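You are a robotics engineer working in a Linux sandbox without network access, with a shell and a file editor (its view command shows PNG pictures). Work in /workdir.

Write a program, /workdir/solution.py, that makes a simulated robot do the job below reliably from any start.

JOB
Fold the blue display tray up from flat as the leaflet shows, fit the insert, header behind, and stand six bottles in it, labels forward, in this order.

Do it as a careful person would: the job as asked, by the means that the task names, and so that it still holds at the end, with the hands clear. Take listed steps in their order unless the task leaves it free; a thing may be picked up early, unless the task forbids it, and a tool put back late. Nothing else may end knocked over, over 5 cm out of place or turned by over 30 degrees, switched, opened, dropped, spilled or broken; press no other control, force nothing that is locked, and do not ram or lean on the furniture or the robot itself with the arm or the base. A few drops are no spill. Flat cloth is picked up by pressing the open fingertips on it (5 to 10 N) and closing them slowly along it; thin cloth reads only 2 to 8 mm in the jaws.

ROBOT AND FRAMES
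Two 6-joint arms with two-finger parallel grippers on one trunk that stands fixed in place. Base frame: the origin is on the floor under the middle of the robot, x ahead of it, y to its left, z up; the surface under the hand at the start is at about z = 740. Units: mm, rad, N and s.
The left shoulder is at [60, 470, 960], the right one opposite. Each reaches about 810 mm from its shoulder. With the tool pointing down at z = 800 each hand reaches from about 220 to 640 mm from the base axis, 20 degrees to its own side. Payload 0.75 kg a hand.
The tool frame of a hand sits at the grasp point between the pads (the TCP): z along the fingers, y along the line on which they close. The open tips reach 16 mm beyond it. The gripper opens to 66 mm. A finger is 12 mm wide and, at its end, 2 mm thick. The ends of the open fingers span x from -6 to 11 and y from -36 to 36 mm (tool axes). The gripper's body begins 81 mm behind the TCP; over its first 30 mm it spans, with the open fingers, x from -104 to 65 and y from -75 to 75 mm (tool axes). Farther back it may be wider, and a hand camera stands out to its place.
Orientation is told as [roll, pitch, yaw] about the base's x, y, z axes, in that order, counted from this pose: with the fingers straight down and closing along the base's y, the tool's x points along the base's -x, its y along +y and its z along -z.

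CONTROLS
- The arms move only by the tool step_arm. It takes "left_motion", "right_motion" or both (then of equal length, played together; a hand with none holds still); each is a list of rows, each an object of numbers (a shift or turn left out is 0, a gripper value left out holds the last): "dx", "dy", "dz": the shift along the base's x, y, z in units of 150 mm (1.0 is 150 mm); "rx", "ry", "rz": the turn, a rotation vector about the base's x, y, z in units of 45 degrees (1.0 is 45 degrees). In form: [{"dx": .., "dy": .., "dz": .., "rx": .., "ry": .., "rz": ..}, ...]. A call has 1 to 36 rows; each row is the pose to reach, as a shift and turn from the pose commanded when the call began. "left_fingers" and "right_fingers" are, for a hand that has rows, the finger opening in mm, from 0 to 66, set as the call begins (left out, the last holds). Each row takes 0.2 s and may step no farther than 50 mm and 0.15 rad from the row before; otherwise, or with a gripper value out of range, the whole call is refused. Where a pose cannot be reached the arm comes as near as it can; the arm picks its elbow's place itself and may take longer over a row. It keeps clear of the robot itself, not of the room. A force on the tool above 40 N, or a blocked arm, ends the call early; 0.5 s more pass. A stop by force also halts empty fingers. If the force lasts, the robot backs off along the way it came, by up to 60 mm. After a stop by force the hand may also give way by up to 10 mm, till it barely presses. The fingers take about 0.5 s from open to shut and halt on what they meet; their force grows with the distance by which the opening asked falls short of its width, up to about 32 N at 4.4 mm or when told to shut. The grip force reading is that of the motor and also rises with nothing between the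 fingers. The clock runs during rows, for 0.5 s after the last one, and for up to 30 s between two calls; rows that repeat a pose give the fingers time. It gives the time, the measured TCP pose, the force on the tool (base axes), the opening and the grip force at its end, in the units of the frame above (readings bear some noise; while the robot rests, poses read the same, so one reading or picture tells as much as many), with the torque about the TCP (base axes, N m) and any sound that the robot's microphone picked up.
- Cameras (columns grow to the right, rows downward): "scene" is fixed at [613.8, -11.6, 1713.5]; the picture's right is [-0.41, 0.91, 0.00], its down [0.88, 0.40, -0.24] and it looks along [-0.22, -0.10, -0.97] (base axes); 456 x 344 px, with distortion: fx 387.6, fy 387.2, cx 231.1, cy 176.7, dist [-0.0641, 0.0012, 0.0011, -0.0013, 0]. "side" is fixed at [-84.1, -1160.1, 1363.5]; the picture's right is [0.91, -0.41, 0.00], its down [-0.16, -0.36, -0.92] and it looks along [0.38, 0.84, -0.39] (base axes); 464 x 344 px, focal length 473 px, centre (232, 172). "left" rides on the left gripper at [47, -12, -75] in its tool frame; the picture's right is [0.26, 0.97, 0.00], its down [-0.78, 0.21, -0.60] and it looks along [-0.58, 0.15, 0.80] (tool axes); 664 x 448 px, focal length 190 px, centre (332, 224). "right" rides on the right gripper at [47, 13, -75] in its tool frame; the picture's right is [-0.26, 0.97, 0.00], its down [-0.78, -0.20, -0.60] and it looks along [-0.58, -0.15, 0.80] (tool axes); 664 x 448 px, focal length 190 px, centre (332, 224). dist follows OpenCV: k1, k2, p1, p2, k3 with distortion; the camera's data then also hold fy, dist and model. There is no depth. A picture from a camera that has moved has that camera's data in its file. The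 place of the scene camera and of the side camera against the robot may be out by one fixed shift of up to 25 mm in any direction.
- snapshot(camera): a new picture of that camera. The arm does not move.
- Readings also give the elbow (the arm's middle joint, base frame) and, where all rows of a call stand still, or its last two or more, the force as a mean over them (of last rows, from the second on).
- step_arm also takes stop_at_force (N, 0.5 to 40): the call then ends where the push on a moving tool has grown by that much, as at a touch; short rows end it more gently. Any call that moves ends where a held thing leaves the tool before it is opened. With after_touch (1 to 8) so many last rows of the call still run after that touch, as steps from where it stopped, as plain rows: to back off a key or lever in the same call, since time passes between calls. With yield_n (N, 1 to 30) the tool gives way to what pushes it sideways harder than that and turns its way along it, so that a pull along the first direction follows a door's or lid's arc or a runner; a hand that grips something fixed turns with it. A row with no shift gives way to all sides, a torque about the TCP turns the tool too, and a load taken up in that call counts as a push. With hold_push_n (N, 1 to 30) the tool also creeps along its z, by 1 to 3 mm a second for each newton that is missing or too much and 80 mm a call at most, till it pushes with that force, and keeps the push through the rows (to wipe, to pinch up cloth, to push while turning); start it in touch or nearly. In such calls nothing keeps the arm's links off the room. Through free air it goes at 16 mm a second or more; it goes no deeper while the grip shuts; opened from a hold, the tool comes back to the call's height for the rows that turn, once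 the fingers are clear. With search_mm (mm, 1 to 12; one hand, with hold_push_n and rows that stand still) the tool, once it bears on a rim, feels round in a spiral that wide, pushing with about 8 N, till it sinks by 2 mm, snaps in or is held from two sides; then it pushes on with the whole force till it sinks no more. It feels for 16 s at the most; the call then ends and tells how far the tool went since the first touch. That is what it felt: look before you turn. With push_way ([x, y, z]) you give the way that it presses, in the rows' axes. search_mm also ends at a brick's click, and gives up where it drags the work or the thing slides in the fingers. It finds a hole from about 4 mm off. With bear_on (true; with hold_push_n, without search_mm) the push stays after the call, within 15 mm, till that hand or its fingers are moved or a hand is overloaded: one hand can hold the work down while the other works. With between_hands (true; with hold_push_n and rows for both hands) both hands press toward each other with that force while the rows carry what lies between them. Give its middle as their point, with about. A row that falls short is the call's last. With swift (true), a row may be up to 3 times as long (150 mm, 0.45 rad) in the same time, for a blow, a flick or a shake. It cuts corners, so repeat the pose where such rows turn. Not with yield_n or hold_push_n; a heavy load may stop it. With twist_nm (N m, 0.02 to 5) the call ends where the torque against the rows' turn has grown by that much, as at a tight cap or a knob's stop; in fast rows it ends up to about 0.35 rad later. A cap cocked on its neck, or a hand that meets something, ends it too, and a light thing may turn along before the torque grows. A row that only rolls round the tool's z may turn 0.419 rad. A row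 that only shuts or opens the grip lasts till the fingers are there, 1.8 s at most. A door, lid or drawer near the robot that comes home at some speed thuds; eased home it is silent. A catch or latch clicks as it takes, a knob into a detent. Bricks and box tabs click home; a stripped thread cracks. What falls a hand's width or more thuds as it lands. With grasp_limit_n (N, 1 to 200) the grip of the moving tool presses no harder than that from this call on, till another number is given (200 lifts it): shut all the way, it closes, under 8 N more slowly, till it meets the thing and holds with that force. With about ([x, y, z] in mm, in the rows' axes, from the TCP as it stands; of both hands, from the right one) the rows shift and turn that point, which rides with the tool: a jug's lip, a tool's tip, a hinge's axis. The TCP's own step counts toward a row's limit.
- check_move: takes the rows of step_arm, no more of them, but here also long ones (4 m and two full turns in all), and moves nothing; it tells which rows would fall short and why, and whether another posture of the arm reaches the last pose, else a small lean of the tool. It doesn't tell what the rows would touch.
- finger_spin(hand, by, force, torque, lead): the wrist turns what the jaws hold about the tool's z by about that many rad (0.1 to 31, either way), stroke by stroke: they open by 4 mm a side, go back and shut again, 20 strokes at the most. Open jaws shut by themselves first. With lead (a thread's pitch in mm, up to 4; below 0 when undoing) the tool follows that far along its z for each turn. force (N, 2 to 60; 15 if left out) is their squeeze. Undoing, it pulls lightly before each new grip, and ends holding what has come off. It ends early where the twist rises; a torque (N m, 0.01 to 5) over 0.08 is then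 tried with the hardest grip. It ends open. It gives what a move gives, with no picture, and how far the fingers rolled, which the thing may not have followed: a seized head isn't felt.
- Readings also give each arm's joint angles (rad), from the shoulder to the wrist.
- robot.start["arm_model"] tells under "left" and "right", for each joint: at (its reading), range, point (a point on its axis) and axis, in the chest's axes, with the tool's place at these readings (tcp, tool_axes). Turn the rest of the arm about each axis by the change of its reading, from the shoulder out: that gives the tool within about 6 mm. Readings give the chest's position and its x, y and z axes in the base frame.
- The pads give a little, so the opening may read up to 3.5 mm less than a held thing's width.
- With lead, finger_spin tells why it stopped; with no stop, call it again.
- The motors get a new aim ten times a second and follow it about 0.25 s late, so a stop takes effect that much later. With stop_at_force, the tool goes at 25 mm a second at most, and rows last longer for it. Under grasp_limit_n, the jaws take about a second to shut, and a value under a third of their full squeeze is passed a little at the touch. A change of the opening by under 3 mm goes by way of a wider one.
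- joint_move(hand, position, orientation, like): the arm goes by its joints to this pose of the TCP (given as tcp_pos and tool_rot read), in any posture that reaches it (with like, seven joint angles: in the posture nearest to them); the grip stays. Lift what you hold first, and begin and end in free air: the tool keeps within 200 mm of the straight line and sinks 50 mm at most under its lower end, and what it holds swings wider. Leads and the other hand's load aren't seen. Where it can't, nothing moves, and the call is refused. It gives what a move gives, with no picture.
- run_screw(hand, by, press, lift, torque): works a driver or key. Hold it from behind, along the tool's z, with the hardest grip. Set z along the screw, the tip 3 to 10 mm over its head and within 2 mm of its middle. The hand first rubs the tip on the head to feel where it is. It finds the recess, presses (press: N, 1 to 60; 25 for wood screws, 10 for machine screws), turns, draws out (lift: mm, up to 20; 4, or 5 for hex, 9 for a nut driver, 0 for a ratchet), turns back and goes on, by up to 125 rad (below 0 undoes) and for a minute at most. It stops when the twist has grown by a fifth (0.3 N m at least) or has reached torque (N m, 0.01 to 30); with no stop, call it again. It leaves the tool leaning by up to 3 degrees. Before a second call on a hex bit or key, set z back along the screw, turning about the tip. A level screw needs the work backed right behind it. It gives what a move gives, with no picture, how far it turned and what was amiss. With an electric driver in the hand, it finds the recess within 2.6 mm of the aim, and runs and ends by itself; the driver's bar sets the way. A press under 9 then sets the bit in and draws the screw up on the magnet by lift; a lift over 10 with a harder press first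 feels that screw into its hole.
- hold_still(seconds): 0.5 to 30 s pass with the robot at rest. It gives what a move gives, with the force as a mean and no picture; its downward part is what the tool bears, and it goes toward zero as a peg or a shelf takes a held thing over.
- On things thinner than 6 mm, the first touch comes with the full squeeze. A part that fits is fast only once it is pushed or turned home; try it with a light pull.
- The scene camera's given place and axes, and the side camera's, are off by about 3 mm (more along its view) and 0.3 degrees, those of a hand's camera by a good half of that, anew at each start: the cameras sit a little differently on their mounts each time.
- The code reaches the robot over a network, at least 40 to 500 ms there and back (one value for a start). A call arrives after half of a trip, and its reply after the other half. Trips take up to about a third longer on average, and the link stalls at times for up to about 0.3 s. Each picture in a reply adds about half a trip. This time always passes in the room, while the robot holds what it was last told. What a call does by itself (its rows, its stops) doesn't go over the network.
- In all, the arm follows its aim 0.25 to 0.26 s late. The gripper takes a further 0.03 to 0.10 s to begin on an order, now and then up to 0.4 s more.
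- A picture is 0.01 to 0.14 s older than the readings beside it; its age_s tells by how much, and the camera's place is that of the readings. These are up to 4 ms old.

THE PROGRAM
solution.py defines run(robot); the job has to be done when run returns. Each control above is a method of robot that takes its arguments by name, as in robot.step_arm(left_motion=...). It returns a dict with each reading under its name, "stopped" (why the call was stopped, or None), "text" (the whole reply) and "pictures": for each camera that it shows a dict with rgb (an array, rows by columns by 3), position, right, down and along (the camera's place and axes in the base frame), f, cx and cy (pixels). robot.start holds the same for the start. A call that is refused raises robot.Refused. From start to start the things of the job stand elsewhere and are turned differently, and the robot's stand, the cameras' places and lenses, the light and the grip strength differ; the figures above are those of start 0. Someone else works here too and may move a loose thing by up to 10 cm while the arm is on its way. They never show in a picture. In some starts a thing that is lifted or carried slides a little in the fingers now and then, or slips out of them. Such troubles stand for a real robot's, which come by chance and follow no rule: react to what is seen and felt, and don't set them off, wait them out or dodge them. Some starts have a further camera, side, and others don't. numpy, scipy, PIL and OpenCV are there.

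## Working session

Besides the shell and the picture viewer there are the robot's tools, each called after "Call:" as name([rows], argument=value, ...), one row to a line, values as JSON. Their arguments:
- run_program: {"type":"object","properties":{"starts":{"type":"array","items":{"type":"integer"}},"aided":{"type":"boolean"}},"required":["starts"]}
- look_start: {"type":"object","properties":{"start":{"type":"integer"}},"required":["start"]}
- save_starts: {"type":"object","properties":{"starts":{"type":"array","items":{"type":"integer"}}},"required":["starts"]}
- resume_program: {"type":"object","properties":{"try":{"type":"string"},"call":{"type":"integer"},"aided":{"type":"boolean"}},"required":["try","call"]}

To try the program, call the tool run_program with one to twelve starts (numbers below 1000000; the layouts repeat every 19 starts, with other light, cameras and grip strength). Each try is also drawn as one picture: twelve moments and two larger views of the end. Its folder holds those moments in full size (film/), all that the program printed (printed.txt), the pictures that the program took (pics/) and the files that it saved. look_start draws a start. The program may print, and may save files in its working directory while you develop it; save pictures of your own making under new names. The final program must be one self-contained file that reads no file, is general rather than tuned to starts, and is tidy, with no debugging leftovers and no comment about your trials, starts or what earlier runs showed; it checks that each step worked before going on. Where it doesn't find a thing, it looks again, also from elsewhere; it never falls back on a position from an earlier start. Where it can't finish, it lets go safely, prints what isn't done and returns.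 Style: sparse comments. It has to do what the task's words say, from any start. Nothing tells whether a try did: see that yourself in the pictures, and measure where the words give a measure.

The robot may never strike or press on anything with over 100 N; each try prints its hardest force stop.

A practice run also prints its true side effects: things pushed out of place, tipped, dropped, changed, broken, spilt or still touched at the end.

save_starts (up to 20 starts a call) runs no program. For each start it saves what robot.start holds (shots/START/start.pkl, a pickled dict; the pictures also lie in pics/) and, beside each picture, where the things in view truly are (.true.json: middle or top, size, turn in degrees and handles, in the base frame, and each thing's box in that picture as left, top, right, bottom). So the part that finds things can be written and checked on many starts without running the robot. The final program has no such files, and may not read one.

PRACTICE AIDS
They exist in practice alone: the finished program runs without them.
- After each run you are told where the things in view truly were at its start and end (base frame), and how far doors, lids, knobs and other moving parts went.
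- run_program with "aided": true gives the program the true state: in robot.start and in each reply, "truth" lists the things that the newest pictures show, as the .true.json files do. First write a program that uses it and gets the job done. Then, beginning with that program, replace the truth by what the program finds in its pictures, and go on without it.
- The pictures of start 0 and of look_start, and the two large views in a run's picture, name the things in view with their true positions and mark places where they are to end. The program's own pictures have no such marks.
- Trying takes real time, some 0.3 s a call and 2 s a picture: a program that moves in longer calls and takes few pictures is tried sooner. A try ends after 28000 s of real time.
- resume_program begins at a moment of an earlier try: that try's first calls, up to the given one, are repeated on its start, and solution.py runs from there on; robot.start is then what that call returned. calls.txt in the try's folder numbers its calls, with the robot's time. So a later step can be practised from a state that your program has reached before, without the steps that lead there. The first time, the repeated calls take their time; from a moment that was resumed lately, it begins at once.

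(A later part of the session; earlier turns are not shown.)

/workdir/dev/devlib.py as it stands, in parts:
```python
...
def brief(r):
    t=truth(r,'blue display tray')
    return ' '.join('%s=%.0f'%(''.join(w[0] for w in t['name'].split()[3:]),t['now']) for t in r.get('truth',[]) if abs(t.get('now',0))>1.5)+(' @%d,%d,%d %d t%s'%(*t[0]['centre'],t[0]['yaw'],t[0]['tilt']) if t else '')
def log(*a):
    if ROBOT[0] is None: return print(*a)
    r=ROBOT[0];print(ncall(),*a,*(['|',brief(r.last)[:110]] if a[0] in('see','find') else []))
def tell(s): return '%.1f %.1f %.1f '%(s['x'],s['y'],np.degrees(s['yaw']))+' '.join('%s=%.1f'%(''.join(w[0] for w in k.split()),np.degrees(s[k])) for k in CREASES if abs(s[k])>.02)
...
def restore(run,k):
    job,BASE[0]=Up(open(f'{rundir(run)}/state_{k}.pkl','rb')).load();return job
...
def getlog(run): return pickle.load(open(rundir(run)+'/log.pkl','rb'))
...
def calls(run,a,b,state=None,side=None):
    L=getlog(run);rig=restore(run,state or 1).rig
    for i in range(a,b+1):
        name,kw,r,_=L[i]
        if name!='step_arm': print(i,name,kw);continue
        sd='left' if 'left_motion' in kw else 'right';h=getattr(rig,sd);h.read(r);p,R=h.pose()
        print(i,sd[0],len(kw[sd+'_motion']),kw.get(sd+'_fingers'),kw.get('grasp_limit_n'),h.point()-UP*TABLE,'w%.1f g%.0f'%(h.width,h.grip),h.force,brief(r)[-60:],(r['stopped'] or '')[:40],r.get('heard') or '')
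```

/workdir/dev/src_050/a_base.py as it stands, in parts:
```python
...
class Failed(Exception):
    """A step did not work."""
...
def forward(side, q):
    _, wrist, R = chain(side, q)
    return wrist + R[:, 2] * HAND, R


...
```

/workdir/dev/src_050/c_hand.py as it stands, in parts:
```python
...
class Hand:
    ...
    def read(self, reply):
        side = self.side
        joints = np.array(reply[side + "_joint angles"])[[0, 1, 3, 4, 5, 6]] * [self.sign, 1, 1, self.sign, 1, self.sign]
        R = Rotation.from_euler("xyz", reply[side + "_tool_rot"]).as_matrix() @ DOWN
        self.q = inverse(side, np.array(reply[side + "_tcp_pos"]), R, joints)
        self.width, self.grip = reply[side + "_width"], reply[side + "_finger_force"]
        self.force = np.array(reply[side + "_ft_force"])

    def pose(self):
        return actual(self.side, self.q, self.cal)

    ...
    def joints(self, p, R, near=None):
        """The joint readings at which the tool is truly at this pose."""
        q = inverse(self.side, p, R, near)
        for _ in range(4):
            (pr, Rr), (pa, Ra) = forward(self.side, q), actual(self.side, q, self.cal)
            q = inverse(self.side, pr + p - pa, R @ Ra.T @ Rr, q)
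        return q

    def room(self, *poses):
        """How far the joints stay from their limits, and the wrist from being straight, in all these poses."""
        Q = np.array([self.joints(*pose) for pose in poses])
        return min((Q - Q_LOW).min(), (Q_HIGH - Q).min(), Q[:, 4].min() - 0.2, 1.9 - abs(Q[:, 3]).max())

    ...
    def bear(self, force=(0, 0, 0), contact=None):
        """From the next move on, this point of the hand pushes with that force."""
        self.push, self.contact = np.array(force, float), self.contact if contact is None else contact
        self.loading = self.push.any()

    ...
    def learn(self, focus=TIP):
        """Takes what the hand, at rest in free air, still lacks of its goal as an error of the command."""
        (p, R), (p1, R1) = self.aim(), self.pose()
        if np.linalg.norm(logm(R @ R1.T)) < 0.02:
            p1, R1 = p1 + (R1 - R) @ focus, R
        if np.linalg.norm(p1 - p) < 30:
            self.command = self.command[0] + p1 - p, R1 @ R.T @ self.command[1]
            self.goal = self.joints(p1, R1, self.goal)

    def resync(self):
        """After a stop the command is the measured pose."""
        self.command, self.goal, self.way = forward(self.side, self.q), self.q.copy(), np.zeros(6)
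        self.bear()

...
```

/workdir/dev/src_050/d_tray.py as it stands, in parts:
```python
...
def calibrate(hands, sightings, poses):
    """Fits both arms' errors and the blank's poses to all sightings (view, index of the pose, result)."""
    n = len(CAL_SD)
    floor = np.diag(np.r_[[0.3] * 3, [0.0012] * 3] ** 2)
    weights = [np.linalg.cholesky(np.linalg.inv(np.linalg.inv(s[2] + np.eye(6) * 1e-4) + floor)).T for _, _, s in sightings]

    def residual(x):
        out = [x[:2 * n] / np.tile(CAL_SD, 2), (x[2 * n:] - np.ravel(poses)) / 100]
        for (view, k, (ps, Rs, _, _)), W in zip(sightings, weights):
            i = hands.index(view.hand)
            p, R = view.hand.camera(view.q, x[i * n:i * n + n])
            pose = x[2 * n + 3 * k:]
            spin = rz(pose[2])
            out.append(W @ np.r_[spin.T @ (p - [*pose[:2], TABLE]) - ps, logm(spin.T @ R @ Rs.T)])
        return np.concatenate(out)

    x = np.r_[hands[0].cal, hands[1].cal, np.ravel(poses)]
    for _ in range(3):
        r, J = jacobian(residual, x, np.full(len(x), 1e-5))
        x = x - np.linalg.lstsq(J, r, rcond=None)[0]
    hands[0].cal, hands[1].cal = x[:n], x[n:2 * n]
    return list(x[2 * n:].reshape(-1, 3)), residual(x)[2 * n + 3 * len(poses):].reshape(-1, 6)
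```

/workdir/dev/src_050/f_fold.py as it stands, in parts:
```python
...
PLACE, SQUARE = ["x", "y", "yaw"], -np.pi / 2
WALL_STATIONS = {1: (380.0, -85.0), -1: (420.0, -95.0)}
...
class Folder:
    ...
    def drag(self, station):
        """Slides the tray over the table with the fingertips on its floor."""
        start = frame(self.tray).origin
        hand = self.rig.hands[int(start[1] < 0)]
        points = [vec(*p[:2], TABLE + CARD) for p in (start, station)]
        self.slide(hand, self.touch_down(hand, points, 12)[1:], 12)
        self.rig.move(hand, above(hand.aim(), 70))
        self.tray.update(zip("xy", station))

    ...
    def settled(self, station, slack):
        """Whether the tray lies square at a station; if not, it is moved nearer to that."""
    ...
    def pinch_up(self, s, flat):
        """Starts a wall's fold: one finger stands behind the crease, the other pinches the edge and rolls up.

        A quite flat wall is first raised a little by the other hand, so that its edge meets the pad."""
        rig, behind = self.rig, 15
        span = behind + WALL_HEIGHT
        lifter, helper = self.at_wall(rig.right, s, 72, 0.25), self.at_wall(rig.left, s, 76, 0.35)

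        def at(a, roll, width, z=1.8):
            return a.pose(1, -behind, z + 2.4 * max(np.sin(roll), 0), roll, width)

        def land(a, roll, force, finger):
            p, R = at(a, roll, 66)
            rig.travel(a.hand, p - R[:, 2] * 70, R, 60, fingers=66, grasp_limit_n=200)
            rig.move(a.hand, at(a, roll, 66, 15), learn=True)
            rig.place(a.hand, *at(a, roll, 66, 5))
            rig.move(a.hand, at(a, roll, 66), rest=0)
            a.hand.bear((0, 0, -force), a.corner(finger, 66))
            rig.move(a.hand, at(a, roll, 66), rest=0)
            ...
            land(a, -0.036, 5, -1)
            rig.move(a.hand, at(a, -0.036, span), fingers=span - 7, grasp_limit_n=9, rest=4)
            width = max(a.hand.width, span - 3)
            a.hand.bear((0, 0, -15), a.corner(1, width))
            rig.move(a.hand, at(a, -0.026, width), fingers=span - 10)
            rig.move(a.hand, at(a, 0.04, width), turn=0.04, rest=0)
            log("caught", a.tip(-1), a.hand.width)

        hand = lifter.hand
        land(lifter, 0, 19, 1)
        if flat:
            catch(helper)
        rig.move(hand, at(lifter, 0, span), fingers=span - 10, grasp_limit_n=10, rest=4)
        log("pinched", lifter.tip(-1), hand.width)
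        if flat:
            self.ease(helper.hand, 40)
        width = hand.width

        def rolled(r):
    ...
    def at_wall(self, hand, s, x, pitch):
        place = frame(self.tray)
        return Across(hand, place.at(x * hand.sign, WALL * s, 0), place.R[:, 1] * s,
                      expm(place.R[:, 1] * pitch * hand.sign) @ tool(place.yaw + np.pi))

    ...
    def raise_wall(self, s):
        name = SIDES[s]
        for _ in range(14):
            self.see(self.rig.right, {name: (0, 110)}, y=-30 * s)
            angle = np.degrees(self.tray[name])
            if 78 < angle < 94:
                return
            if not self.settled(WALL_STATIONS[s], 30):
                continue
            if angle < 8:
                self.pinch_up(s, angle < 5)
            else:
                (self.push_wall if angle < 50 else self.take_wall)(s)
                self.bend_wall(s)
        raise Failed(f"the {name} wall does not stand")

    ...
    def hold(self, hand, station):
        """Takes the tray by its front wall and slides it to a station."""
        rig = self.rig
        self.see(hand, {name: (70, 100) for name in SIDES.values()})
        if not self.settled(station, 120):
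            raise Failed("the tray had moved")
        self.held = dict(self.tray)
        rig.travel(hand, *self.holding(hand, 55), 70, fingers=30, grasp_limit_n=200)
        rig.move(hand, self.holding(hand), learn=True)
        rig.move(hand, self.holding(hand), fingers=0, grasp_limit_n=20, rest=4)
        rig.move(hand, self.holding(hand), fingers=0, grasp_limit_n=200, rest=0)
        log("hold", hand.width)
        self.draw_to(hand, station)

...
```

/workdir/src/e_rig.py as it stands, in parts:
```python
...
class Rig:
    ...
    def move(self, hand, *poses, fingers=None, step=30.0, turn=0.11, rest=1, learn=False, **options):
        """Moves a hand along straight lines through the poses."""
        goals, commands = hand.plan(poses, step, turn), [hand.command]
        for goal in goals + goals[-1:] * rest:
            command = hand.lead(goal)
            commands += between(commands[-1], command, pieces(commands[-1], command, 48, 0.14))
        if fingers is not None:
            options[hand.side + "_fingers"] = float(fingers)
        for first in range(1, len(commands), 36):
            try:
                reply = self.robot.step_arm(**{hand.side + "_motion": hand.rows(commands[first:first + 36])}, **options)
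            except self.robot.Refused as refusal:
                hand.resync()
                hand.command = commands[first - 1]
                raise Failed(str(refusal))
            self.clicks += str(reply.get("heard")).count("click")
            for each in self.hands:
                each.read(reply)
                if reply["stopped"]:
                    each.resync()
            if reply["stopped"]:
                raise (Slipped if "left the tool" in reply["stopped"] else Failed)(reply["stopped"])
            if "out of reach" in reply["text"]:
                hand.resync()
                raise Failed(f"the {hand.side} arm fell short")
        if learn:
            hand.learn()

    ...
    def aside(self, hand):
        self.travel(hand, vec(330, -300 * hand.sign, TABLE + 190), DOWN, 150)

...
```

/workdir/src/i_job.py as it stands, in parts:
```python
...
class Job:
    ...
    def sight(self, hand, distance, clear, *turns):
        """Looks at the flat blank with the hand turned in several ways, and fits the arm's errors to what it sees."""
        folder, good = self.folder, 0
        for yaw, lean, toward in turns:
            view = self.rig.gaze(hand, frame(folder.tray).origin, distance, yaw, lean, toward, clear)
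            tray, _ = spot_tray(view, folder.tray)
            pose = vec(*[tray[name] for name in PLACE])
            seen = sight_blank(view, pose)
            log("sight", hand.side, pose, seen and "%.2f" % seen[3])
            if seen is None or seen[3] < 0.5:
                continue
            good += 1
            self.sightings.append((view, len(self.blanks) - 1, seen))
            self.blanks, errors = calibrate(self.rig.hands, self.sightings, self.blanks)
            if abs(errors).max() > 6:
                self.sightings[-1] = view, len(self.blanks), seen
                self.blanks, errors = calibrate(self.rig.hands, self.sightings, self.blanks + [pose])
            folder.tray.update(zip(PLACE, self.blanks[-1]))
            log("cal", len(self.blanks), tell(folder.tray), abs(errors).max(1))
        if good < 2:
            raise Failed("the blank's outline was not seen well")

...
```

```bash
cd /workdir && cat > /tmp/a.py <<'E'
exec(open('/workdir/dev/devlib.py').read())
L=getlog('054_start104')
for i in range(154,172):
    n,kw,r,_=L[i];print(i,n,kw.get('camera'),brief(r), r.get('left_joint angles') if n=='step_arm' and 'left_motion' in kw else '')
job=restore('054_start104',4)
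np.set_printoptions(precision=3)
j3=restore('054_start104',3)
print((j3.rig.left.cal/CAL_SD));print((job.rig.left.cal/CAL_SD))
for v,k,s in job.sightings: print(v.hand.side,k,v.q,s[0],'%.2f'%s[3])
job=restore('054_start105',4)
for v,k,s in job.sightings: print(v.hand.side,k,v.q,s[0],'%.2f'%s[3])
E
python3 /tmp/a.py
```

```text
154 snapshot right  @378,-89,741 92 t0 
155 step_arm None  @378,-89,741 92 t0 [0.579, -0.021, 0.0, 2.058, -0.052, 1.138, 0.56]
156 step_arm None  @378,-89,741 92 t0 
157 snapshot right  @378,-89,741 92 t0 
158 step_arm None  @378,-89,741 92 t0 
159 snapshot right  @378,-89,741 92 t0 
160 step_arm None  @378,-89,741 92 t0 
161 snapshot right  @378,-89,741 92 t0 
162 step_arm None  @378,-89,741 92 t0 
163 step_arm None  @378,-89,741 92 t0 [0.981, 1.168, 0.0, 0.314, 0.119, 1.447, -0.613]
164 snapshot left  @378,-89,741 92 t0 
165 step_arm None  @378,-89,741 92 t0 [0.855, 0.757, 0.0, 1.227, 0.417, 0.866, 0.567]
166 snapshot left  @378,-89,741 92 t0 
167 step_arm None  @378,-89,741 92 t0 [0.958, 0.744, 0.0, 1.19, 0.192, 0.958, 2.396]
168 snapshot left  @378,-89,741 92 t0 
169 step_arm None  @378,-89,741 92 t0 [0.648, 0.265, 0.0, 1.862, 0.33, 0.85, 1.97]
170 step_arm None  @378,-89,741 92 t0 
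171 snapshot right  @378,-89,741 92 t0 
[ 0.946 -0.065  0.012 -0.984 -0.583 -0.021 -0.168  0.023  0.469 -0.136  0.055  0.246 -0.077  0.015 -0.096 -0.009  0.06   0.479 -0.105 -0.136  0.275  0.252]
[ 1.683  0.543 -0.229 -1.156 -0.753  0.322 -2.029  3.202  1.769  2.357  0.565  0.096  0.196 -0.064 -0.328  0.129  0.29  -0.418 -3.408 -0.937  2.165  0.449]
right 0 [ 0.669  0.632  0.954 -0.002  1.553 -0.02 ] [ 24.291 -44.342 299.023] 0.98
right 0 [ 0.541  0.636  0.979  0.173  1.53  -1.056] [ 97.364  10.431 285.403] 0.99
right 0 [ 0.811  0.549  1.124 -0.222  1.469  1.049] [-49.422 -79.614 285.69 ] 0.99
left 0 [-0.945  0.897  0.546 -0.01   1.296  0.029] [-146.596  -57.736  270.245] 0.99
left 0 [-1.096  0.955  0.503  0.272  1.357 -1.054] [ -84.804 -128.619  254.115] 0.91
left 0 [-0.859  0.87   0.693 -0.217  1.187  1.118] [-172.306   11.531  241.523] 0.99
right 1 [0.568 0.439 1.815 0.632 0.77  0.152] [ 95.175 -27.544 175.347] 0.99
right 1 [ 0.875  0.54   1.47  -0.112  1.111  1.459] [-15.484 -41.691 194.023] 0.99
right 1 [ 0.757  0.501  1.562  0.248  0.937 -0.92 ] [ 82.422  -1.484 181.905] 0.99
left 1 [-0.98   1.159  0.331 -0.12   1.439  0.613] [-76.328   6.846 186.463] 0.99
left 1 [-0.855  0.756  1.228 -0.414  0.867 -0.57 ] [-99.96  -19.765 177.839] 0.98
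left 1 [-0.959  0.743  1.191 -0.192  0.958 -2.398] [-46.76    1.559 197.074] 0.99
right 0 [ 0.717  0.623  0.989 -0.003  1.53  -0.026] [ 55.083  -1.65  297.273] 0.99
right 0 [ 0.644  0.585  1.065  0.17   1.416 -1.022] [ 70.943  56.542 285.413] 0.99
right 0 [ 0.902  0.506  1.196 -0.232  1.372  1.115] [  2.504 -91.31  284.585] 1.00
left 0 [-0.981  0.803  0.699 -0.009  1.32   0.023] [ -85.946 -112.192  273.881] 0.99
left 0 [-1.125  0.848  0.637  0.24   1.343 -1.069] [   3.306 -138.626  268.874] 0.99
left 0 [-0.867  0.754  0.861 -0.243  1.139  1.112] [-144.737  -56.527  251.932] 1.01
right 1 [0.572 0.435 1.832 0.653 0.688 0.156] [ 96.471 -18.887 174.446] 0.94
right 1 [ 0.872  0.524  1.493 -0.103  1.027  1.481] [ -8.709 -41.221 195.328] 0.98
right 1 [ 0.764  0.496  1.575  0.257  0.859 -0.893] [ 82.535   3.629 179.781] 0.99
left 1 [-0.976  1.039  0.549 -0.157  1.282  0.615] [-81.891  -4.974 181.861] 0.99
left 1 [-0.863  0.763  1.223 -0.426  0.791 -0.62 ] [-92.45  -29.559 169.463] 0.97
left 1 [-0.949  0.746  1.163 -0.229  0.929 -2.414] [-44.066  -1.079 198.266] 0.98
```

```bash
cd /workdir && cat > /tmp/a.py <<'E'
exec(open('/workdir/dev/devlib.py').read())
np.set_printoptions(precision=2)
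import glob
for d in sorted(glob.glob('runs/054_*')):
  L=getlog(d[5:]);out=[]
  last=L[0][2]
  for i,e in enumerate(L):
    n,kw,r,_=e
    if 'left_tcp_pos' in r and n!='snapshot': last=r
    if n=='snapshot' and kw['camera'] in('left','right'):
        s=kw['camera'];pic=r['pictures'][s]
        p=np.array(last[s+'_tcp_pos']);R=Rotation.from_euler('xyz',last[s+'_tool_rot']).as_matrix()@DOWN
        out.append((i,s,(np.array(pic['position'])-p)@R,last[s+'_joint angles'][3]))
  for s in('left','right'):
    m=np.median([o[2] for o in out if o[1]==s],0)
    print(d,s,m,[(o[0],np.round(o[2]-m,1),o[3]) for o in out if o[1]==s and (np.linalg.norm(o[2]-m)>.6 or o[3]<.42)])
print(list(r.keys()))
print([k for k in L[5][2]])
E
python3 /tmp/a.py | cut -c1-400
```

```text
runs/054_start100 left [ 48.55 -12.7  -74.15] [(12, array([ 0.2, -0.7, -0.1]), 0.735), (90, array([ 0.2, -0.6,  0.1]), 2.168), (168, array([-0.3, -0.7,  0. ]), 0.625), (170, array([-0.3,  0.7, -0.1]), 1.285), (172, array([-0.9,  0.3,  0.4]), 1.208), (307, array([-0.8, -0.8,  0.2]), 1.089), (345, array([-0.4, -0.6,  0.4]), 1.456), (361, array([ 0. , -0.7,  0.2]), 1.461), (365, array([-0.4, -0.8,  0
runs/054_start100 right [ 47.03  11.95 -76.76] [(9, array([-0.9,  0.2,  0.2]), 0.979), (124, array([-0.5,  1. ,  0.1]), 1.869), (161, array([-0.4,  0.9, -0. ]), 1.866), (163, array([-0.5,  0.5,  0.1]), 1.527), (436, array([-0.7,  0.4,  0. ]), 1.787), (440, array([ 0.1,  1.1, -0.3]), 1.765), (447, array([ 0.3,  1.3, -0.1]), 0.74)]
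runs/054_start101 left [ 47.4  -12.05 -74.8 ] [(12, array([ 0.1, -0. ,  0.6]), 0.473), (16, array([ 0.6, -0.5, -0.2]), 0.852), (27, array([-0.6, -0.1, -0. ]), 0.846), (29, array([-0.6,  0.3,  0.2]), 1.904), (211, array([ 0.6, -0.4, -0.1]), 0.695), (215, array([-0.8, -0.6, -0.3]), 1.255), (392, array([ 0.7, -0. , -0.1]), 1.461), (616, array([ 0.6, -0.3,  0. ]), 1.845), (660, array([ 0.6, -0. , -0. 
runs/054_start101 right [ 47.42  12.86 -76.86] [(5, array([ 0.4, -0.5,  0.1]), 1.285), (9, array([-0.1, -1. ,  0.1]), 1.477), (127, array([-0.1, -0.6, -0.1]), 1.997), (129, array([ 0.4, -0.5,  0.3]), 1.96), (138, array([-1. , -0.9,  0. ]), 1.864), (206, array([-0.6, -1. ,  0. ]), 1.52), (624, array([0. , 0.6, 0.4]), 1.546)]
runs/054_start102 left [ 47.15 -13.08 -74.41] [(12, array([-0.6,  0.2,  0.2]), 0.7), (16, array([-0.4,  0.6,  0.1]), 0.646), (39, array([-0.7, -0.3, -0.2]), 2.176), (74, array([-0.6,  0.1,  0.2]), 1.723), (155, array([-0.3,  0.4,  0.3]), 0.428), (157, array([0.1, 0.6, 0.4]), 1.206), (159, array([0.5, 0.9, 0.2]), 1.185), (272, array([-0.6,  1. ,  0. ]), 1.072), (310, array([-0.6,  0.6,  0.1]), 1.46
runs/054_start102 right [ 46.03  12.48 -77.  ] [(5, array([ 0.5,  0.8, -0.2]), 0.972), (9, array([ 0.9,  0.6, -0.2]), 1.323), (85, array([ 0.9,  0.7, -0.2]), 1.854), (87, array([0.7, 0.5, 0.1]), 2.021), (148, array([0.9, 1.6, 0.3]), 1.817), (150, array([1.6, 0.7, 0. ]), 1.485), (453, array([ 1. ,  1.1, -0.1]), 1.827), (457, array([2.4, 0.3, 0.1]), 1.77), (464, array([ 2.5, -0. , -0.1]), 0.787)]
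runs/054_start103 left [ 47.88 -12.21 -74.43] [(12, array([ 0.2, -0.5, -0.5]), 0.452), (16, array([ 0.1, -0.9, -0.4]), 0.696), (163, array([ 0.3, -0.4,  0.2]), 0.396), (165, array([-0.6,  0.6, -0.3]), 1.237), (167, array([-1.5,  0.2,  0. ]), 1.171)]
runs/054_start103 right [ 47.39  12.11 -77.28] [(7, array([ 0.4,  0.5, -0.3]), 1.171), (9, array([-1. , -0.8,  0.1]), 1.271), (130, array([-0.7, -0.7,  0. ]), 1.646), (132, array([-0.7,  1.4,  0.1]), 1.655), (138, array([-1.2,  0.1,  0.2]), 1.848), (156, array([-0.7,  0.4, -0.2]), 1.817), (158, array([-0.8, -0. ,  0. ]), 1.445)]
runs/054_start104 left [ 47.93 -12.15 -74.24] [(12, array([ 0.6, -0.3, -0.1]), 0.548), (16, array([-0.1, -1.5, -0.4]), 0.691), (60, array([ 0.5, -0.7, -0.1]), 2.361), (82, array([ 0.1, -0.4, -0.5]), 0.92), (88, array([ 0.7, -0.7, -0.2]), 1.176), (164, array([ 0.1, -0.8, -0. ]), 0.314), (166, array([-0.2,  1.1, -0.4]), 1.227), (168, array([-1.6,  0.2, -0.4]), 1.19), (360, array([ 0. , -1. ,  0.1]),
runs/054_start104 right [ 47.66  12.1  -77.61] [(5, array([-0.3, -0.8,  0.2]), 0.953), (9, array([-1.3, -0.5,  0.4]), 1.122), (113, array([-0.8, -0.5, -0.1]), 1.801), (115, array([-0.8, -0.7, -0.1]), 1.997), (121, array([-1.6,  0.9,  0.3]), 1.859), (157, array([-0.7,  0.6,  0. ]), 1.813), (159, array([-1.5,  0.1,  0.1]), 1.468), (489, array([-1. , -0.6,  0.2]), 1.859), (493, array([-1. ,  0.6,  0.
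runs/054_start105 left [ 47.94 -12.65 -74.45] [(14, array([0. , 0.6, 0. ]), 0.637), (16, array([ 0.1, -0.9, -0.1]), 0.86), (21, array([-0.6,  1. ,  0.1]), 0.864), (23, array([0.1, 0.8, 0.2]), 1.606), (31, array([ 0.5, -0.6,  0.2]), 1.939), (51, array([ 0.3,  0.5, -0. ]), 2.442), (95, array([ 0.1,  0.6, -0. ]), 1.543), (170, array([-0.4,  1.2, -0.5]), 1.22), (172, array([-1.9,  0.8, -0.5]), 1.164),
runs/054_start105 right [ 47.44  11.99 -77.34] [(9, array([-1.3, -0.5,  0.3]), 1.196), (116, array([-1.2, -0.3, -0.1]), 1.642), (118, array([-0.5,  1.5, -0.2]), 1.801), (124, array([-1.2,  0.9,  0.2]), 1.855), (129, array([-0.4, -0.5,  0.2]), 1.614), (161, array([-0.7,  0.7, -0.2]), 1.829), (163, array([-1.2,  0.3, -0.3]), 1.491)]
runs/054_start106 left [ 46.87 -12.13 -74.31] [(16, array([ 1.1,  0. , -0.1]), 0.55), (54, array([-0.4,  0.5,  0.1]), 1.798), (88, array([0.4, 0.5, 0.2]), 2.164), (151, array([ 0.7,  0.2, -0.1]), 0.522), (153, array([-0.7,  0.3, -0.4]), 1.264), (155, array([-0.1, -0.9, -0.1]), 1.211), (254, array([ 0.4,  0.4, -0.2]), 1.147), (292, array([0.5, 0.4, 0.1]), 1.464), (308, array([ 0.7,  0.4, -0. ]), 1.
runs/054_start106 right [ 46.9   13.24 -77.33] [(5, array([ 0.7, -0.2, -0. ]), 0.833), (9, array([ 0.6, -1.4, -0.1]), 0.96), (99, array([ 1. , -0.4,  0. ]), 1.391), (101, array([-0.7, -0.8,  0. ]), 1.51), (107, array([-0. , -2. , -0.2]), 1.855), (144, array([1.1, 0. , 0.3]), 1.836), (146, array([ 0.6, -1.1, -0.3]), 1.494), (441, array([ 1.2, -1.1, -0.1]), 1.772), (445, array([ 1.1, -1.8,  0.2]), 1
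runs/054_start107 left [ 47.19 -11.9  -74.38] [(16, array([ 0.8, -0.3, -0. ]), 0.436), (21, array([-0.7, -0.3, -0.1]), 0.695), (23, array([-0.5, -0.2,  0.4]), 1.614), (25, array([-0.6,  0. ,  0.2]), 1.532), (31, array([-0.4,  0.1,  0.4]), 1.703), (87, array([ 0.3, -0.3,  0.5]), 1.503), (108, array([-0.4, -0.3,  0.3]), 1.216), (159, array([-0.7,  0.3, -0.3]), 1.244), (161, array([-0.5, -1.3, -0.5])
runs/054_start107 right [ 46.83  13.41 -77.25] [(5, array([ 1.3, -0.3, -0.2]), 0.995), (9, array([ 1. , -1.3, -0.1]), 1.314), (113, array([ 1.2, -1.2,  0. ]), 1.606), (115, array([ 1. , -0.2,  0. ]), 1.553), (127, array([ 0.6, -0.6,  0.1]), 1.735), (150, array([ 1.2, -0.2, -0.1]), 1.843), (152, array([ 0.9, -1.1, -0.4]), 1.51)]
runs/054_start108 left [ 46.74 -12.44 -74.28] [(23, array([-0.3, -0.6, -0. ]), 1.616), (25, array([-0.2, -0.6,  0. ]), 1.831), (41, array([-0.2, -0.6, -0.1]), 1.381), (96, array([ 0.2, -0.6,  0.2]), 1.553), (185, array([ 0.9, -0.3, -0.2]), 1.215), (361, array([ 0.2,  0.6, -0. ]), 1.436), (409, array([ 0.1,  0.6, -0.2]), 1.274), (541, array([ 0.1,  0.7, -0.2]), 1.857)]
runs/054_start108 right [ 46.06  12.69 -77.1 ] [(5, array([ 0.6,  0.8, -0.4]), 1.124), (9, array([ 1.1,  0.5, -0.4]), 1.349), (115, array([1.3, 0.6, 0. ]), 1.866), (119, array([ 0.6,  0.3, -0.2]), 2.178), (125, array([ 1.7, -0.4, -0.4]), 1.854), (141, array([-0. , -0.5,  0.4]), 1.325), (174, array([1.3, 1.3, 0.6]), 1.831), (176, array([ 1.9,  0.6, -0.4]), 1.482), (178, array([-0.1,  0.6, -0. ]), 1
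runs/054_start109 left [ 47.35 -13.04 -74.29] [(14, array([ 0.7,  0.1, -0.1]), 0.759), (53, array([ 0.5, -0.2, -0.4]), 0.97), (166, array([-0.6,  0.2,  0.1]), 0.693), (168, array([0.2, 0.7, 0. ]), 1.3), (170, array([ 0.1,  1.1, -0. ]), 1.281), (270, array([-0.6,  0.1, -0. ]), 1.141), (328, array([-0.7,  0.3,  0.1]), 1.326), (504, array([-0.6,  0. , -0.1]), 1.869), (548, array([-0.6,  0.3,  0.2]), 
runs/054_start109 right [ 46.27  11.65 -77.23] [(5, array([-0.2,  0.7, -0.1]), 0.82), (9, array([-0.2,  1.1,  0.2]), 0.981), (113, array([ 0. ,  1.3, -0.5]), 1.016), (115, array([ 0.9, -0.3, -0.1]), 1.6), (122, array([ 1.2,  1.7, -0.2]), 1.862), (159, array([-0.3,  2.3,  0.4]), 1.843), (161, array([0.1, 1.9, 0. ]), 1.494)]
runs/054_start110 left [ 46.71 -12.52 -74.08] [(14, array([ 0.5, -0.4,  0. ]), 0.817), (16, array([0.5, 0.5, 0.1]), 0.452), (21, array([ 0. , -0.8, -0.3]), 0.71), (23, array([-0.3, -0.7,  0.2]), 1.632), (38, array([-0.2, -0.7, -0.2]), 2.058), (46, array([ 0.1, -0. , -0.6]), 2.159), (60, array([ 0.8,  0.2, -0.1]), 1.396), (160, array([ 0.7, -0.4,  0. ]), 1.248), (342, array([0.2, 0.6, 0.2]), 1.323)
runs/054_start110 right [ 45.86  12.79 -77.27] [(5, array([ 1. ,  0.7, -0.3]), 1.031), (9, array([ 1.3,  0.2, -0.3]), 1.351), (116, array([ 1.6,  0.4, -0.6]), 1.637), (149, array([1.8, 1.2, 0.5]), 1.874), (151, array([ 1.9,  0.7, -0.2]), 1.524)]
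runs/054_start111 left [ 46.88 -12.47 -74.63] [(16, array([ 0.9,  0.7, -0.1]), 0.836), (21, array([-0.5, -0.5, -0.1]), 1.559), (29, array([-0.6,  0.3,  0.1]), 2.372), (153, array([0.3, 0.6, 0.1]), 0.482), (157, array([ 0.2, -0.6, -0.4]), 1.225), (291, array([-0.1,  0.6, -0.1]), 1.105), (349, array([ 0.2,  0.6, -0.2]), 1.333), (376, array([ 0.3,  0.6, -0.2]), 1.342), (393, array([ 0.1,  0.7, -0.1])
runs/054_start111 right [ 46.61  12.97 -76.68] [(9, array([ 0.6, -0.3, -0.4]), 1.326), (114, array([ 1. , -0.2, -0.1]), 1.325), (116, array([ 1.1, -0.2,  0.1]), 1.408), (122, array([ 1.2, -0.2, -0. ]), 1.346), (146, array([1. , 0.4, 0.4]), 1.906), (148, array([ 1.3, -0.8, -0. ]), 1.539), (516, array([ 0.9, -0.4, -0.1]), 1.356), (520, array([ 1.4, -0.2,  0.2]), 1.035), (527, array([ 1.4, -0.9,  0.8
['stopped', 'text', 'time', 'left_tcp_pos', 'left_tool_rot', 'left_ft_force', 'left_mean force', 'left_ft_torque', 'left_width', 'left_finger_force', 'left_joint angles', 'left_elbow', 'right_tcp_pos', 'right_tool_rot', 'right_ft_force', 'right_mean force', 'right_ft_torque', 'right_width', 'right_finger_force', 'right_joint angles', 'right_elbow', "left joints allow a turn about the tool's z of",
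['stopped', 'text', 'taken', 'truth', 'pictures']
```

```bash
cd /workdir && cp -r src dev/src_054 && python3 - <<'E'
import re
def sub(f,a,b):
    s=open('src/'+f).read();assert s.count(a)==1,(f,a,s.count(a));open('src/'+f,'w').write(s.replace(a,b))
sub('c_hand.py','''        """How far the joints stay from their limits, and the wrist from being straight, in all these poses."""
        Q = np.array([self.joints(*pose) for pose in poses])
        return min((Q - Q_LOW).min(), (Q_HIGH - Q).min(), Q[:, 4].min() - 0.2, 1.9 - abs(Q[:, 3]).max())''','''        """How far the joints stay from their limits, and elbow and wrist from being straight, in all these poses."""
        Q = np.array([self.joints(*pose) for pose in poses])
        straight = min((Q[:, 2].min() - Q_LOW[2]) / 3, Q[:, 4].min() - 0.2)
        return min((Q - Q_LOW).min(), (Q_HIGH - Q).min(), straight, 1.9 - abs(Q[:, 3]).max())''')
sub('c_hand.py','''        if np.linalg.norm(p1 - p) < 30:
            self.command = self.command[0] + p1 - p, R1 @ R.T @ self.command[1]
            self.goal = self.joints(p1, R1, self.goal)
''','''        self.command = self.command[0] + p1 - p, R1 @ R.T @ self.command[1]
        self.goal = self.joints(p1, R1, self.goal)
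''')
sub('c_hand.py','''    def resync(self):
        """After a stop the command is the measured pose."""
        self.command, self.goal, self.way = forward(self.side, self.q), self.q.copy(), np.zeros(6)
        self.bear()''','''    def resync(self, command=None):
        """Plans on from where the hand is; after a stop, that is its command too."""
        self.command, self.goal, self.way = command or forward(self.side, self.q), self.q.copy(), np.zeros(6)
        self.bear()''')
sub('e_rig.py','''                hand.resync()
                hand.command = commands[first - 1]
''','''                hand.resync(commands[first - 1])
''')
sub('e_rig.py','''                hand.resync()
                raise Failed(f"the {hand.side} arm fell short")''','''                hand.resync(hand.command)
                raise Failed(f"the {hand.side} arm fell short")''')
sub('f_fold.py','if not self.settled(station, 120):','if not self.settled(station, 160):')
sub('f_fold.py','''        points = [vec(*p[:2], TABLE + CARD) for p in (start, station)]
''','''        points = [vec(*p[:2], TABLE + CARD) for p in (start, station)]
        self.rig.aside(self.rig.hands[hand.sign < 0])
''')
sub('i_job.py','''            good += 1
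            self.sightings.append((view, len(self.blanks) - 1, seen))
            self.blanks, errors = calibrate(self.rig.hands, self.sightings, self.blanks)
            if abs(errors).max() > 6:
                self.sightings[-1] = view, len(self.blanks), seen
                self.blanks, errors = calibrate(self.rig.hands, self.sightings, self.blanks + [pose])
            folder.tray.update(zip(PLACE, self.blanks[-1]))
            log("cal", len(self.blanks), tell(folder.tray), abs(errors).max(1))
''','''            for blanks in (self.blanks, self.blanks + [pose]):
                sightings = self.sightings + [(view, len(blanks) - 1, seen)]
                cals, blanks, errors = calibrate(self.rig.hands, sightings, blanks)
                log("cal", len(blanks), blanks[-1], abs(errors).max(1))
                if abs(errors).max() < 2.5:
                    self.sightings, self.blanks, (self.rig.left.cal, self.rig.right.cal) = sightings, blanks, cals
                    folder.tray.update(zip(PLACE, blanks[-1]))
                    good += 1
                    break
''')
sub('d_tray.py','''    hands[0].cal, hands[1].cal = x[:n], x[n:2 * n]
    return list(x[2 * n:].reshape(-1, 3)), residual''','''    return (x[:n], x[n:2 * n]), list(x[2 * n:].reshape(-1, 3)), residual''')
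sub('d_tray.py','''"""Fits both arms' errors and the blank's poses to all sightings (view, index of the pose, result)."""''','''"""Both arms' errors, the blank's poses and the residuals that fit all sightings (view, index of the pose, result)."""''')
E
cat > /tmp/a.py <<'E'
exec(open('/workdir/dev/devlib.py').read())
np.set_printoptions(precision=2)
job=restore('054_start103',4);f=job.folder;rig=job.rig
for s in (1,-1):
 for x0 in (365,375,385,395,405,420,435):
  for y0,yaw in ((-85,-90),(-100,-96)):
    f.tray.update(x=x0,y=y0,yaw=rad(yaw));out=[]
    for pitch in (.35,.45,.55,.65):
        a=f.at_wall(rig.left,s,76,pitch);p,R=a.pose(1,-15,1.8,-.036,66);out.append(rig.left.room((p,R),(p-R[:,2]*70,R),a.pose(1,-15,15,-.036,66)))
    o2=[]
    for pitch in (.15,.25,.35):
        a=f.at_wall(rig.right,s,72,pitch);o2.append([rig.right.room(a.pose(1,-15,3,r,50)) for r in (0,.62)])
    print(s,x0,y0,np.array(out),np.ravel(o2))
E
python3 /tmp/a.py; python3 - <<'E'
exec(open('/workdir/dev/devlib.py').read())
calls('054_start102',396,406,7);calls('054_start111',459,469,7)
E
```

```text
1 365 -85 [0.16 0.2  0.23 0.25] [ 0.41  0.12  0.43  0.03  0.42 -0.51]
1 365 -100 [0.   0.07 0.11 0.13] [ 0.44  0.18  0.41  0.09  0.34 -0.36]
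1 375 -85 [0.13 0.18 0.21 0.22] [ 0.39  0.11  0.41  0.01  0.43 -0.51]
1 375 -100 [-0.06  0.03  0.08  0.1 ] [ 0.43  0.17  0.43  0.08  0.36 -0.36]
1 385 -85 [0.09 0.15 0.18 0.2 ] [ 0.38  0.11  0.4  -0.    0.42 -0.51]
1 385 -100 [-0.18 -0.02  0.04  0.07] [ 0.41  0.16  0.44  0.06  0.39 -0.35]
1 395 -85 [0.05 0.11 0.15 0.17] [ 0.36  0.1   0.38 -0.01  0.4  -0.49]
1 395 -100 [-0.21 -0.09 -0.01  0.03] [ 0.4   0.15  0.42  0.05  0.41 -0.34]
1 405 -85 [0.   0.07 0.12 0.14] [ 0.35  0.09  0.37 -0.02  0.39 -0.48]
1 405 -100 [-0.21 -0.23 -0.07 -0.01] [ 0.38  0.15  0.41  0.04  0.43 -0.32]
1 420 -85 [-0.11  0.01  0.06  0.09] [ 0.32  0.09  0.34 -0.04  0.36 -0.42]
1 420 -100 [-0.21 -0.23 -0.24 -0.1 ] [ 0.36  0.14  0.39  0.02  0.41 -0.28]
1 435 -85 [-0.21 -0.1  -0.01  0.04] [ 0.29  0.08  0.32 -0.05  0.34 -0.34]
1 435 -100 [-0.21 -0.23 -0.24 -0.26] [ 0.34  0.13  0.36  0.01  0.38 -0.21]
-1 365 -85 [0.34 0.22 0.14 0.12] [0.3  0.41 0.21 0.44 0.14 0.46]
-1 365 -100 [0.4  0.3  0.23 0.22] [0.27 0.45 0.16 0.47 0.08 0.5 ]
-1 375 -85 [0.36 0.24 0.15 0.14] [0.32 0.4  0.22 0.42 0.16 0.45]
-1 375 -100 [0.39 0.32 0.25 0.24] [0.28 0.44 0.17 0.46 0.09 0.48]
-1 385 -85 [0.37 0.26 0.17 0.15] [0.34 0.39 0.24 0.41 0.18 0.43]
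-1 385 -100 [0.38 0.34 0.27 0.25] [0.3  0.42 0.19 0.45 0.11 0.47]
-1 395 -85 [0.39 0.28 0.19 0.17] [0.35 0.37 0.26 0.4  0.2  0.42]
-1 395 -100 [0.37 0.36 0.29 0.27] [0.32 0.41 0.21 0.43 0.13 0.46]
-1 405 -85 [0.39 0.29 0.21 0.19] [0.37 0.35 0.28 0.38 0.22 0.41]
-1 405 -100 [0.36 0.38 0.31 0.29] [0.33 0.39 0.23 0.42 0.15 0.44]
-1 420 -85 [0.37 0.32 0.24 0.21] [0.4  0.32 0.31 0.35 0.25 0.38]
-1 420 -100 [0.34 0.37 0.34 0.32] [0.36 0.37 0.26 0.4  0.18 0.42]
-1 435 -85 [0.36 0.36 0.27 0.24] [0.42 0.28 0.34 0.31 0.28 0.34]
-1 435 -100 [0.33 0.35 0.37 0.35] [0.38 0.34 0.29 0.37 0.21 0.4 ]
396 r 5 42.0 None [312.6  -4.3  32.8] w41.6 g0 [-1.5 -4.1  1.1]  fw=89 lfe=90 liw=91 lwt=89 low=89 rbe=85 @347,41,741 -90 t0  
397 r 6 36.0 None [312.2  -4.9  22.8] w35.7 g0 [-1.2 -3.5  1.7]  fw=89 lfe=90 liw=91 lwt=89 low=89 rbe=85 @347,41,741 -90 t0  
398 r 4 26.0 None [312.4  -8.8  14.2] w25.7 g0 [-1.6 -4.4  0.9]  fw=89 lfe=90 liw=91 lwt=89 low=89 rbe=85 @347,40,741 -90 t0  
399 r 2 20.0 None [313.9  -7.2   9.4] w20.5 g1 [1.2 3.4 3.8]  fw=89 lfe=90 liw=91 lwt=89 low=89 rbe=85 @347,39,741 -90 t0  
400 r 5 0.0 200 [323.8 -18.4   9.9] w0.0 g23 [6.7 5.7 2.1]  fw=89 lfe=90 rbe=85 liw=91 lwt=89 low=89 @338,31,742 -96 t1  
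401 r 5 0.0 8 [323.7 -18.8   9.9] w0.0 g23 [5.6 4.3 0.4]  fw=89 lfe=90 rbe=85 liw=91 lwt=89 low=89 @338,31,742 -96 t1  
402 r 3 None None [324.7 -18.4   8.2] w0.0 g23 [ 5.   0.5 15.9]  fw=90 lfe=90 rbe=85 liw=91 lwt=89 low=89 @338,30,741 -96 t0  
403 r 3 None None [326.3 -19.9   7.2] w0.0 g22 [ 7.1  0.7 21. ]  fw=92 lfe=90 rbe=85 liw=91 lwt=89 low=89 @337,30,741 -96 t0  
404 r 2 14.0 200 [324.8 -21.2   4.1] w7.0 g0 [-0.4 -2.3  0.7]  fw=90 lfe=90 rbe=85 liw=91 lwt=89 low=89 @339,32,741 -93 t0 stopped in row 2 (right hand): the force 
405 l 3 15.3 200 [287.2  75.2  34.4] w15.2 g0 [ 0.7 -0.8 -2.5]  fw=90 rbe=85 lfe=90 lwt=89 liw=91 low=89 @336,37,741 -95 t0  
406 l 3 None None [288.9  73.6  94.4] w15.2 g0 [-1.7  0.  -2.2] rfe=122 rbe=85 fw=90 bw=86 lwt=89 lfe=90 @336,37,741 -95 t0  
459 r 5 42.0 None [311.   -0.1  33.2] w42.0 g0 [-2.8 -3.6  1.2]  fw=89 lfe=90 lwt=90 liw=90 low=89 rbe=85 @348,42,741 -89 t0  
460 r 6 36.0 None [311.9  -2.   23.7] w36.5 g0 [-0.5 -4.8  0.6]  fw=89 lfe=90 lwt=90 liw=90 low=89 rbe=85 @348,42,741 -89 t0  
461 r 4 26.0 None [312.8  -5.1  14.6] w26.3 g0 [-1.9 -4.7  0.6]  fw=89 lfe=90 lwt=90 liw=90 low=89 rbe=85 @348,42,741 -89 t0  
462 r 2 20.0 None [314.8  -5.3   8.7] w21.1 g1 [1.7 3.1 3.9]  fw=89 lfe=90 lwt=90 liw=90 low=89 rbe=85 @348,42,741 -89 t0  
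463 r 5 0.0 200 [322.4 -13.1  10. ] w0.2 g20 [ 6.9  6.7 -0.5]  fw=89 lfe=90 rbe=85 lwt=90 liw=90 low=89 @339,32,743 -95 t2  
464 r 5 0.0 8 [322.3 -13.5  10. ] w0.2 g21 [ 5.6  5.9 -0.2]  fw=89 lfe=90 rbe=85 lwt=90 liw=90 low=89 @339,32,743 -95 t2  
465 r 3 None None [324.  -15.    8.7] w0.2 g20 [ 3.7  0.6 14.9]  fw=89 lfe=90 rbe=85 lwt=90 liw=90 low=89 @339,32,741 -95 t0  
466 r 3 None None [324.7 -15.3   8.1] w0.2 g20 [ 6.3  2.2 19.7]  fw=90 lfe=90 rbe=85 liw=90 lwt=90 low=89 @339,32,741 -95 t0  
467 r 2 14.0 200 [324.  -17.5   4.5] w6.9 g1 [-0.7 -1.2  1.6]  fw=90 lfe=90 rbe=85 liw=90 lwt=90 low=89 @339,32,741 -94 t0 stopped in row 2 (right hand): the force 
468 l 3 15.2 200 [287.4  73.1  35.6] w15.0 g0 [ 1.6 -0.2 -2.1]  fw=90 rbe=85 lfe=90 lwt=90 liw=90 low=89 @336,36,741 -94 t0  
469 l 3 None None [288.9  71.9  94.6] w15.0 g0 [-0.6  0.2 -2.5] rfe=126 rbe=85 fw=90 bw=86 lwt=90 lfe=90 @336,37,741 -95 t0  
```

```bash
cd /workdir && cat > /tmp/ed.py <<'E'
def sub(f,a,b):
    s=open('/workdir/src/'+f).read();assert s.count(a)==1,(f,a,s.count(a));open('/workdir/src/'+f,'w').write(s.replace(a,b))
E
python3 - <<'E'
exec(open('/tmp/ed.py').read())
sub('f_fold.py','''        lifter, helper = self.at_wall(rig.right, s, 72, 0.25), self.at_wall(rig.left, s, 76, 0.35)

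        def at(a, roll, width, z=1.8):
            return a.pose(1, -behind, z + 2.4 * max(np.sin(roll), 0), roll, width)
''','''
        def at(a, roll, width, z=1.8):
            return a.pose(1, -behind, z + 2.4 * max(np.sin(roll), 0), roll, width)
''')
sub('f_fold.py','''        hand = lifter.hand
        land(lifter, 0, 19, 1)
''','''        hand, lifter = rig.right, self.at_wall(rig.right, s, 72, 0.25)
        helpers = [self.at_wall(rig.left, s, 76, pitch) for pitch in (0.35, 0.45, 0.55, 0.65)]
        helper = max(helpers, key=lambda a: min(rig.left.room(at(a, 0, 66), at(a, 0, 66, 15)), 0.03))
        land(lifter, 0, 19, 1)
''')
sub('f_fold.py','if not self.settled(WALL_STATIONS[s], 30):','if not self.settled(WALL_STATIONS[s], 25):')
E
./sol ""; python3 -c "exec(open('/workdir/dev/devlib.py').read())"
```

```text
(no output)
```

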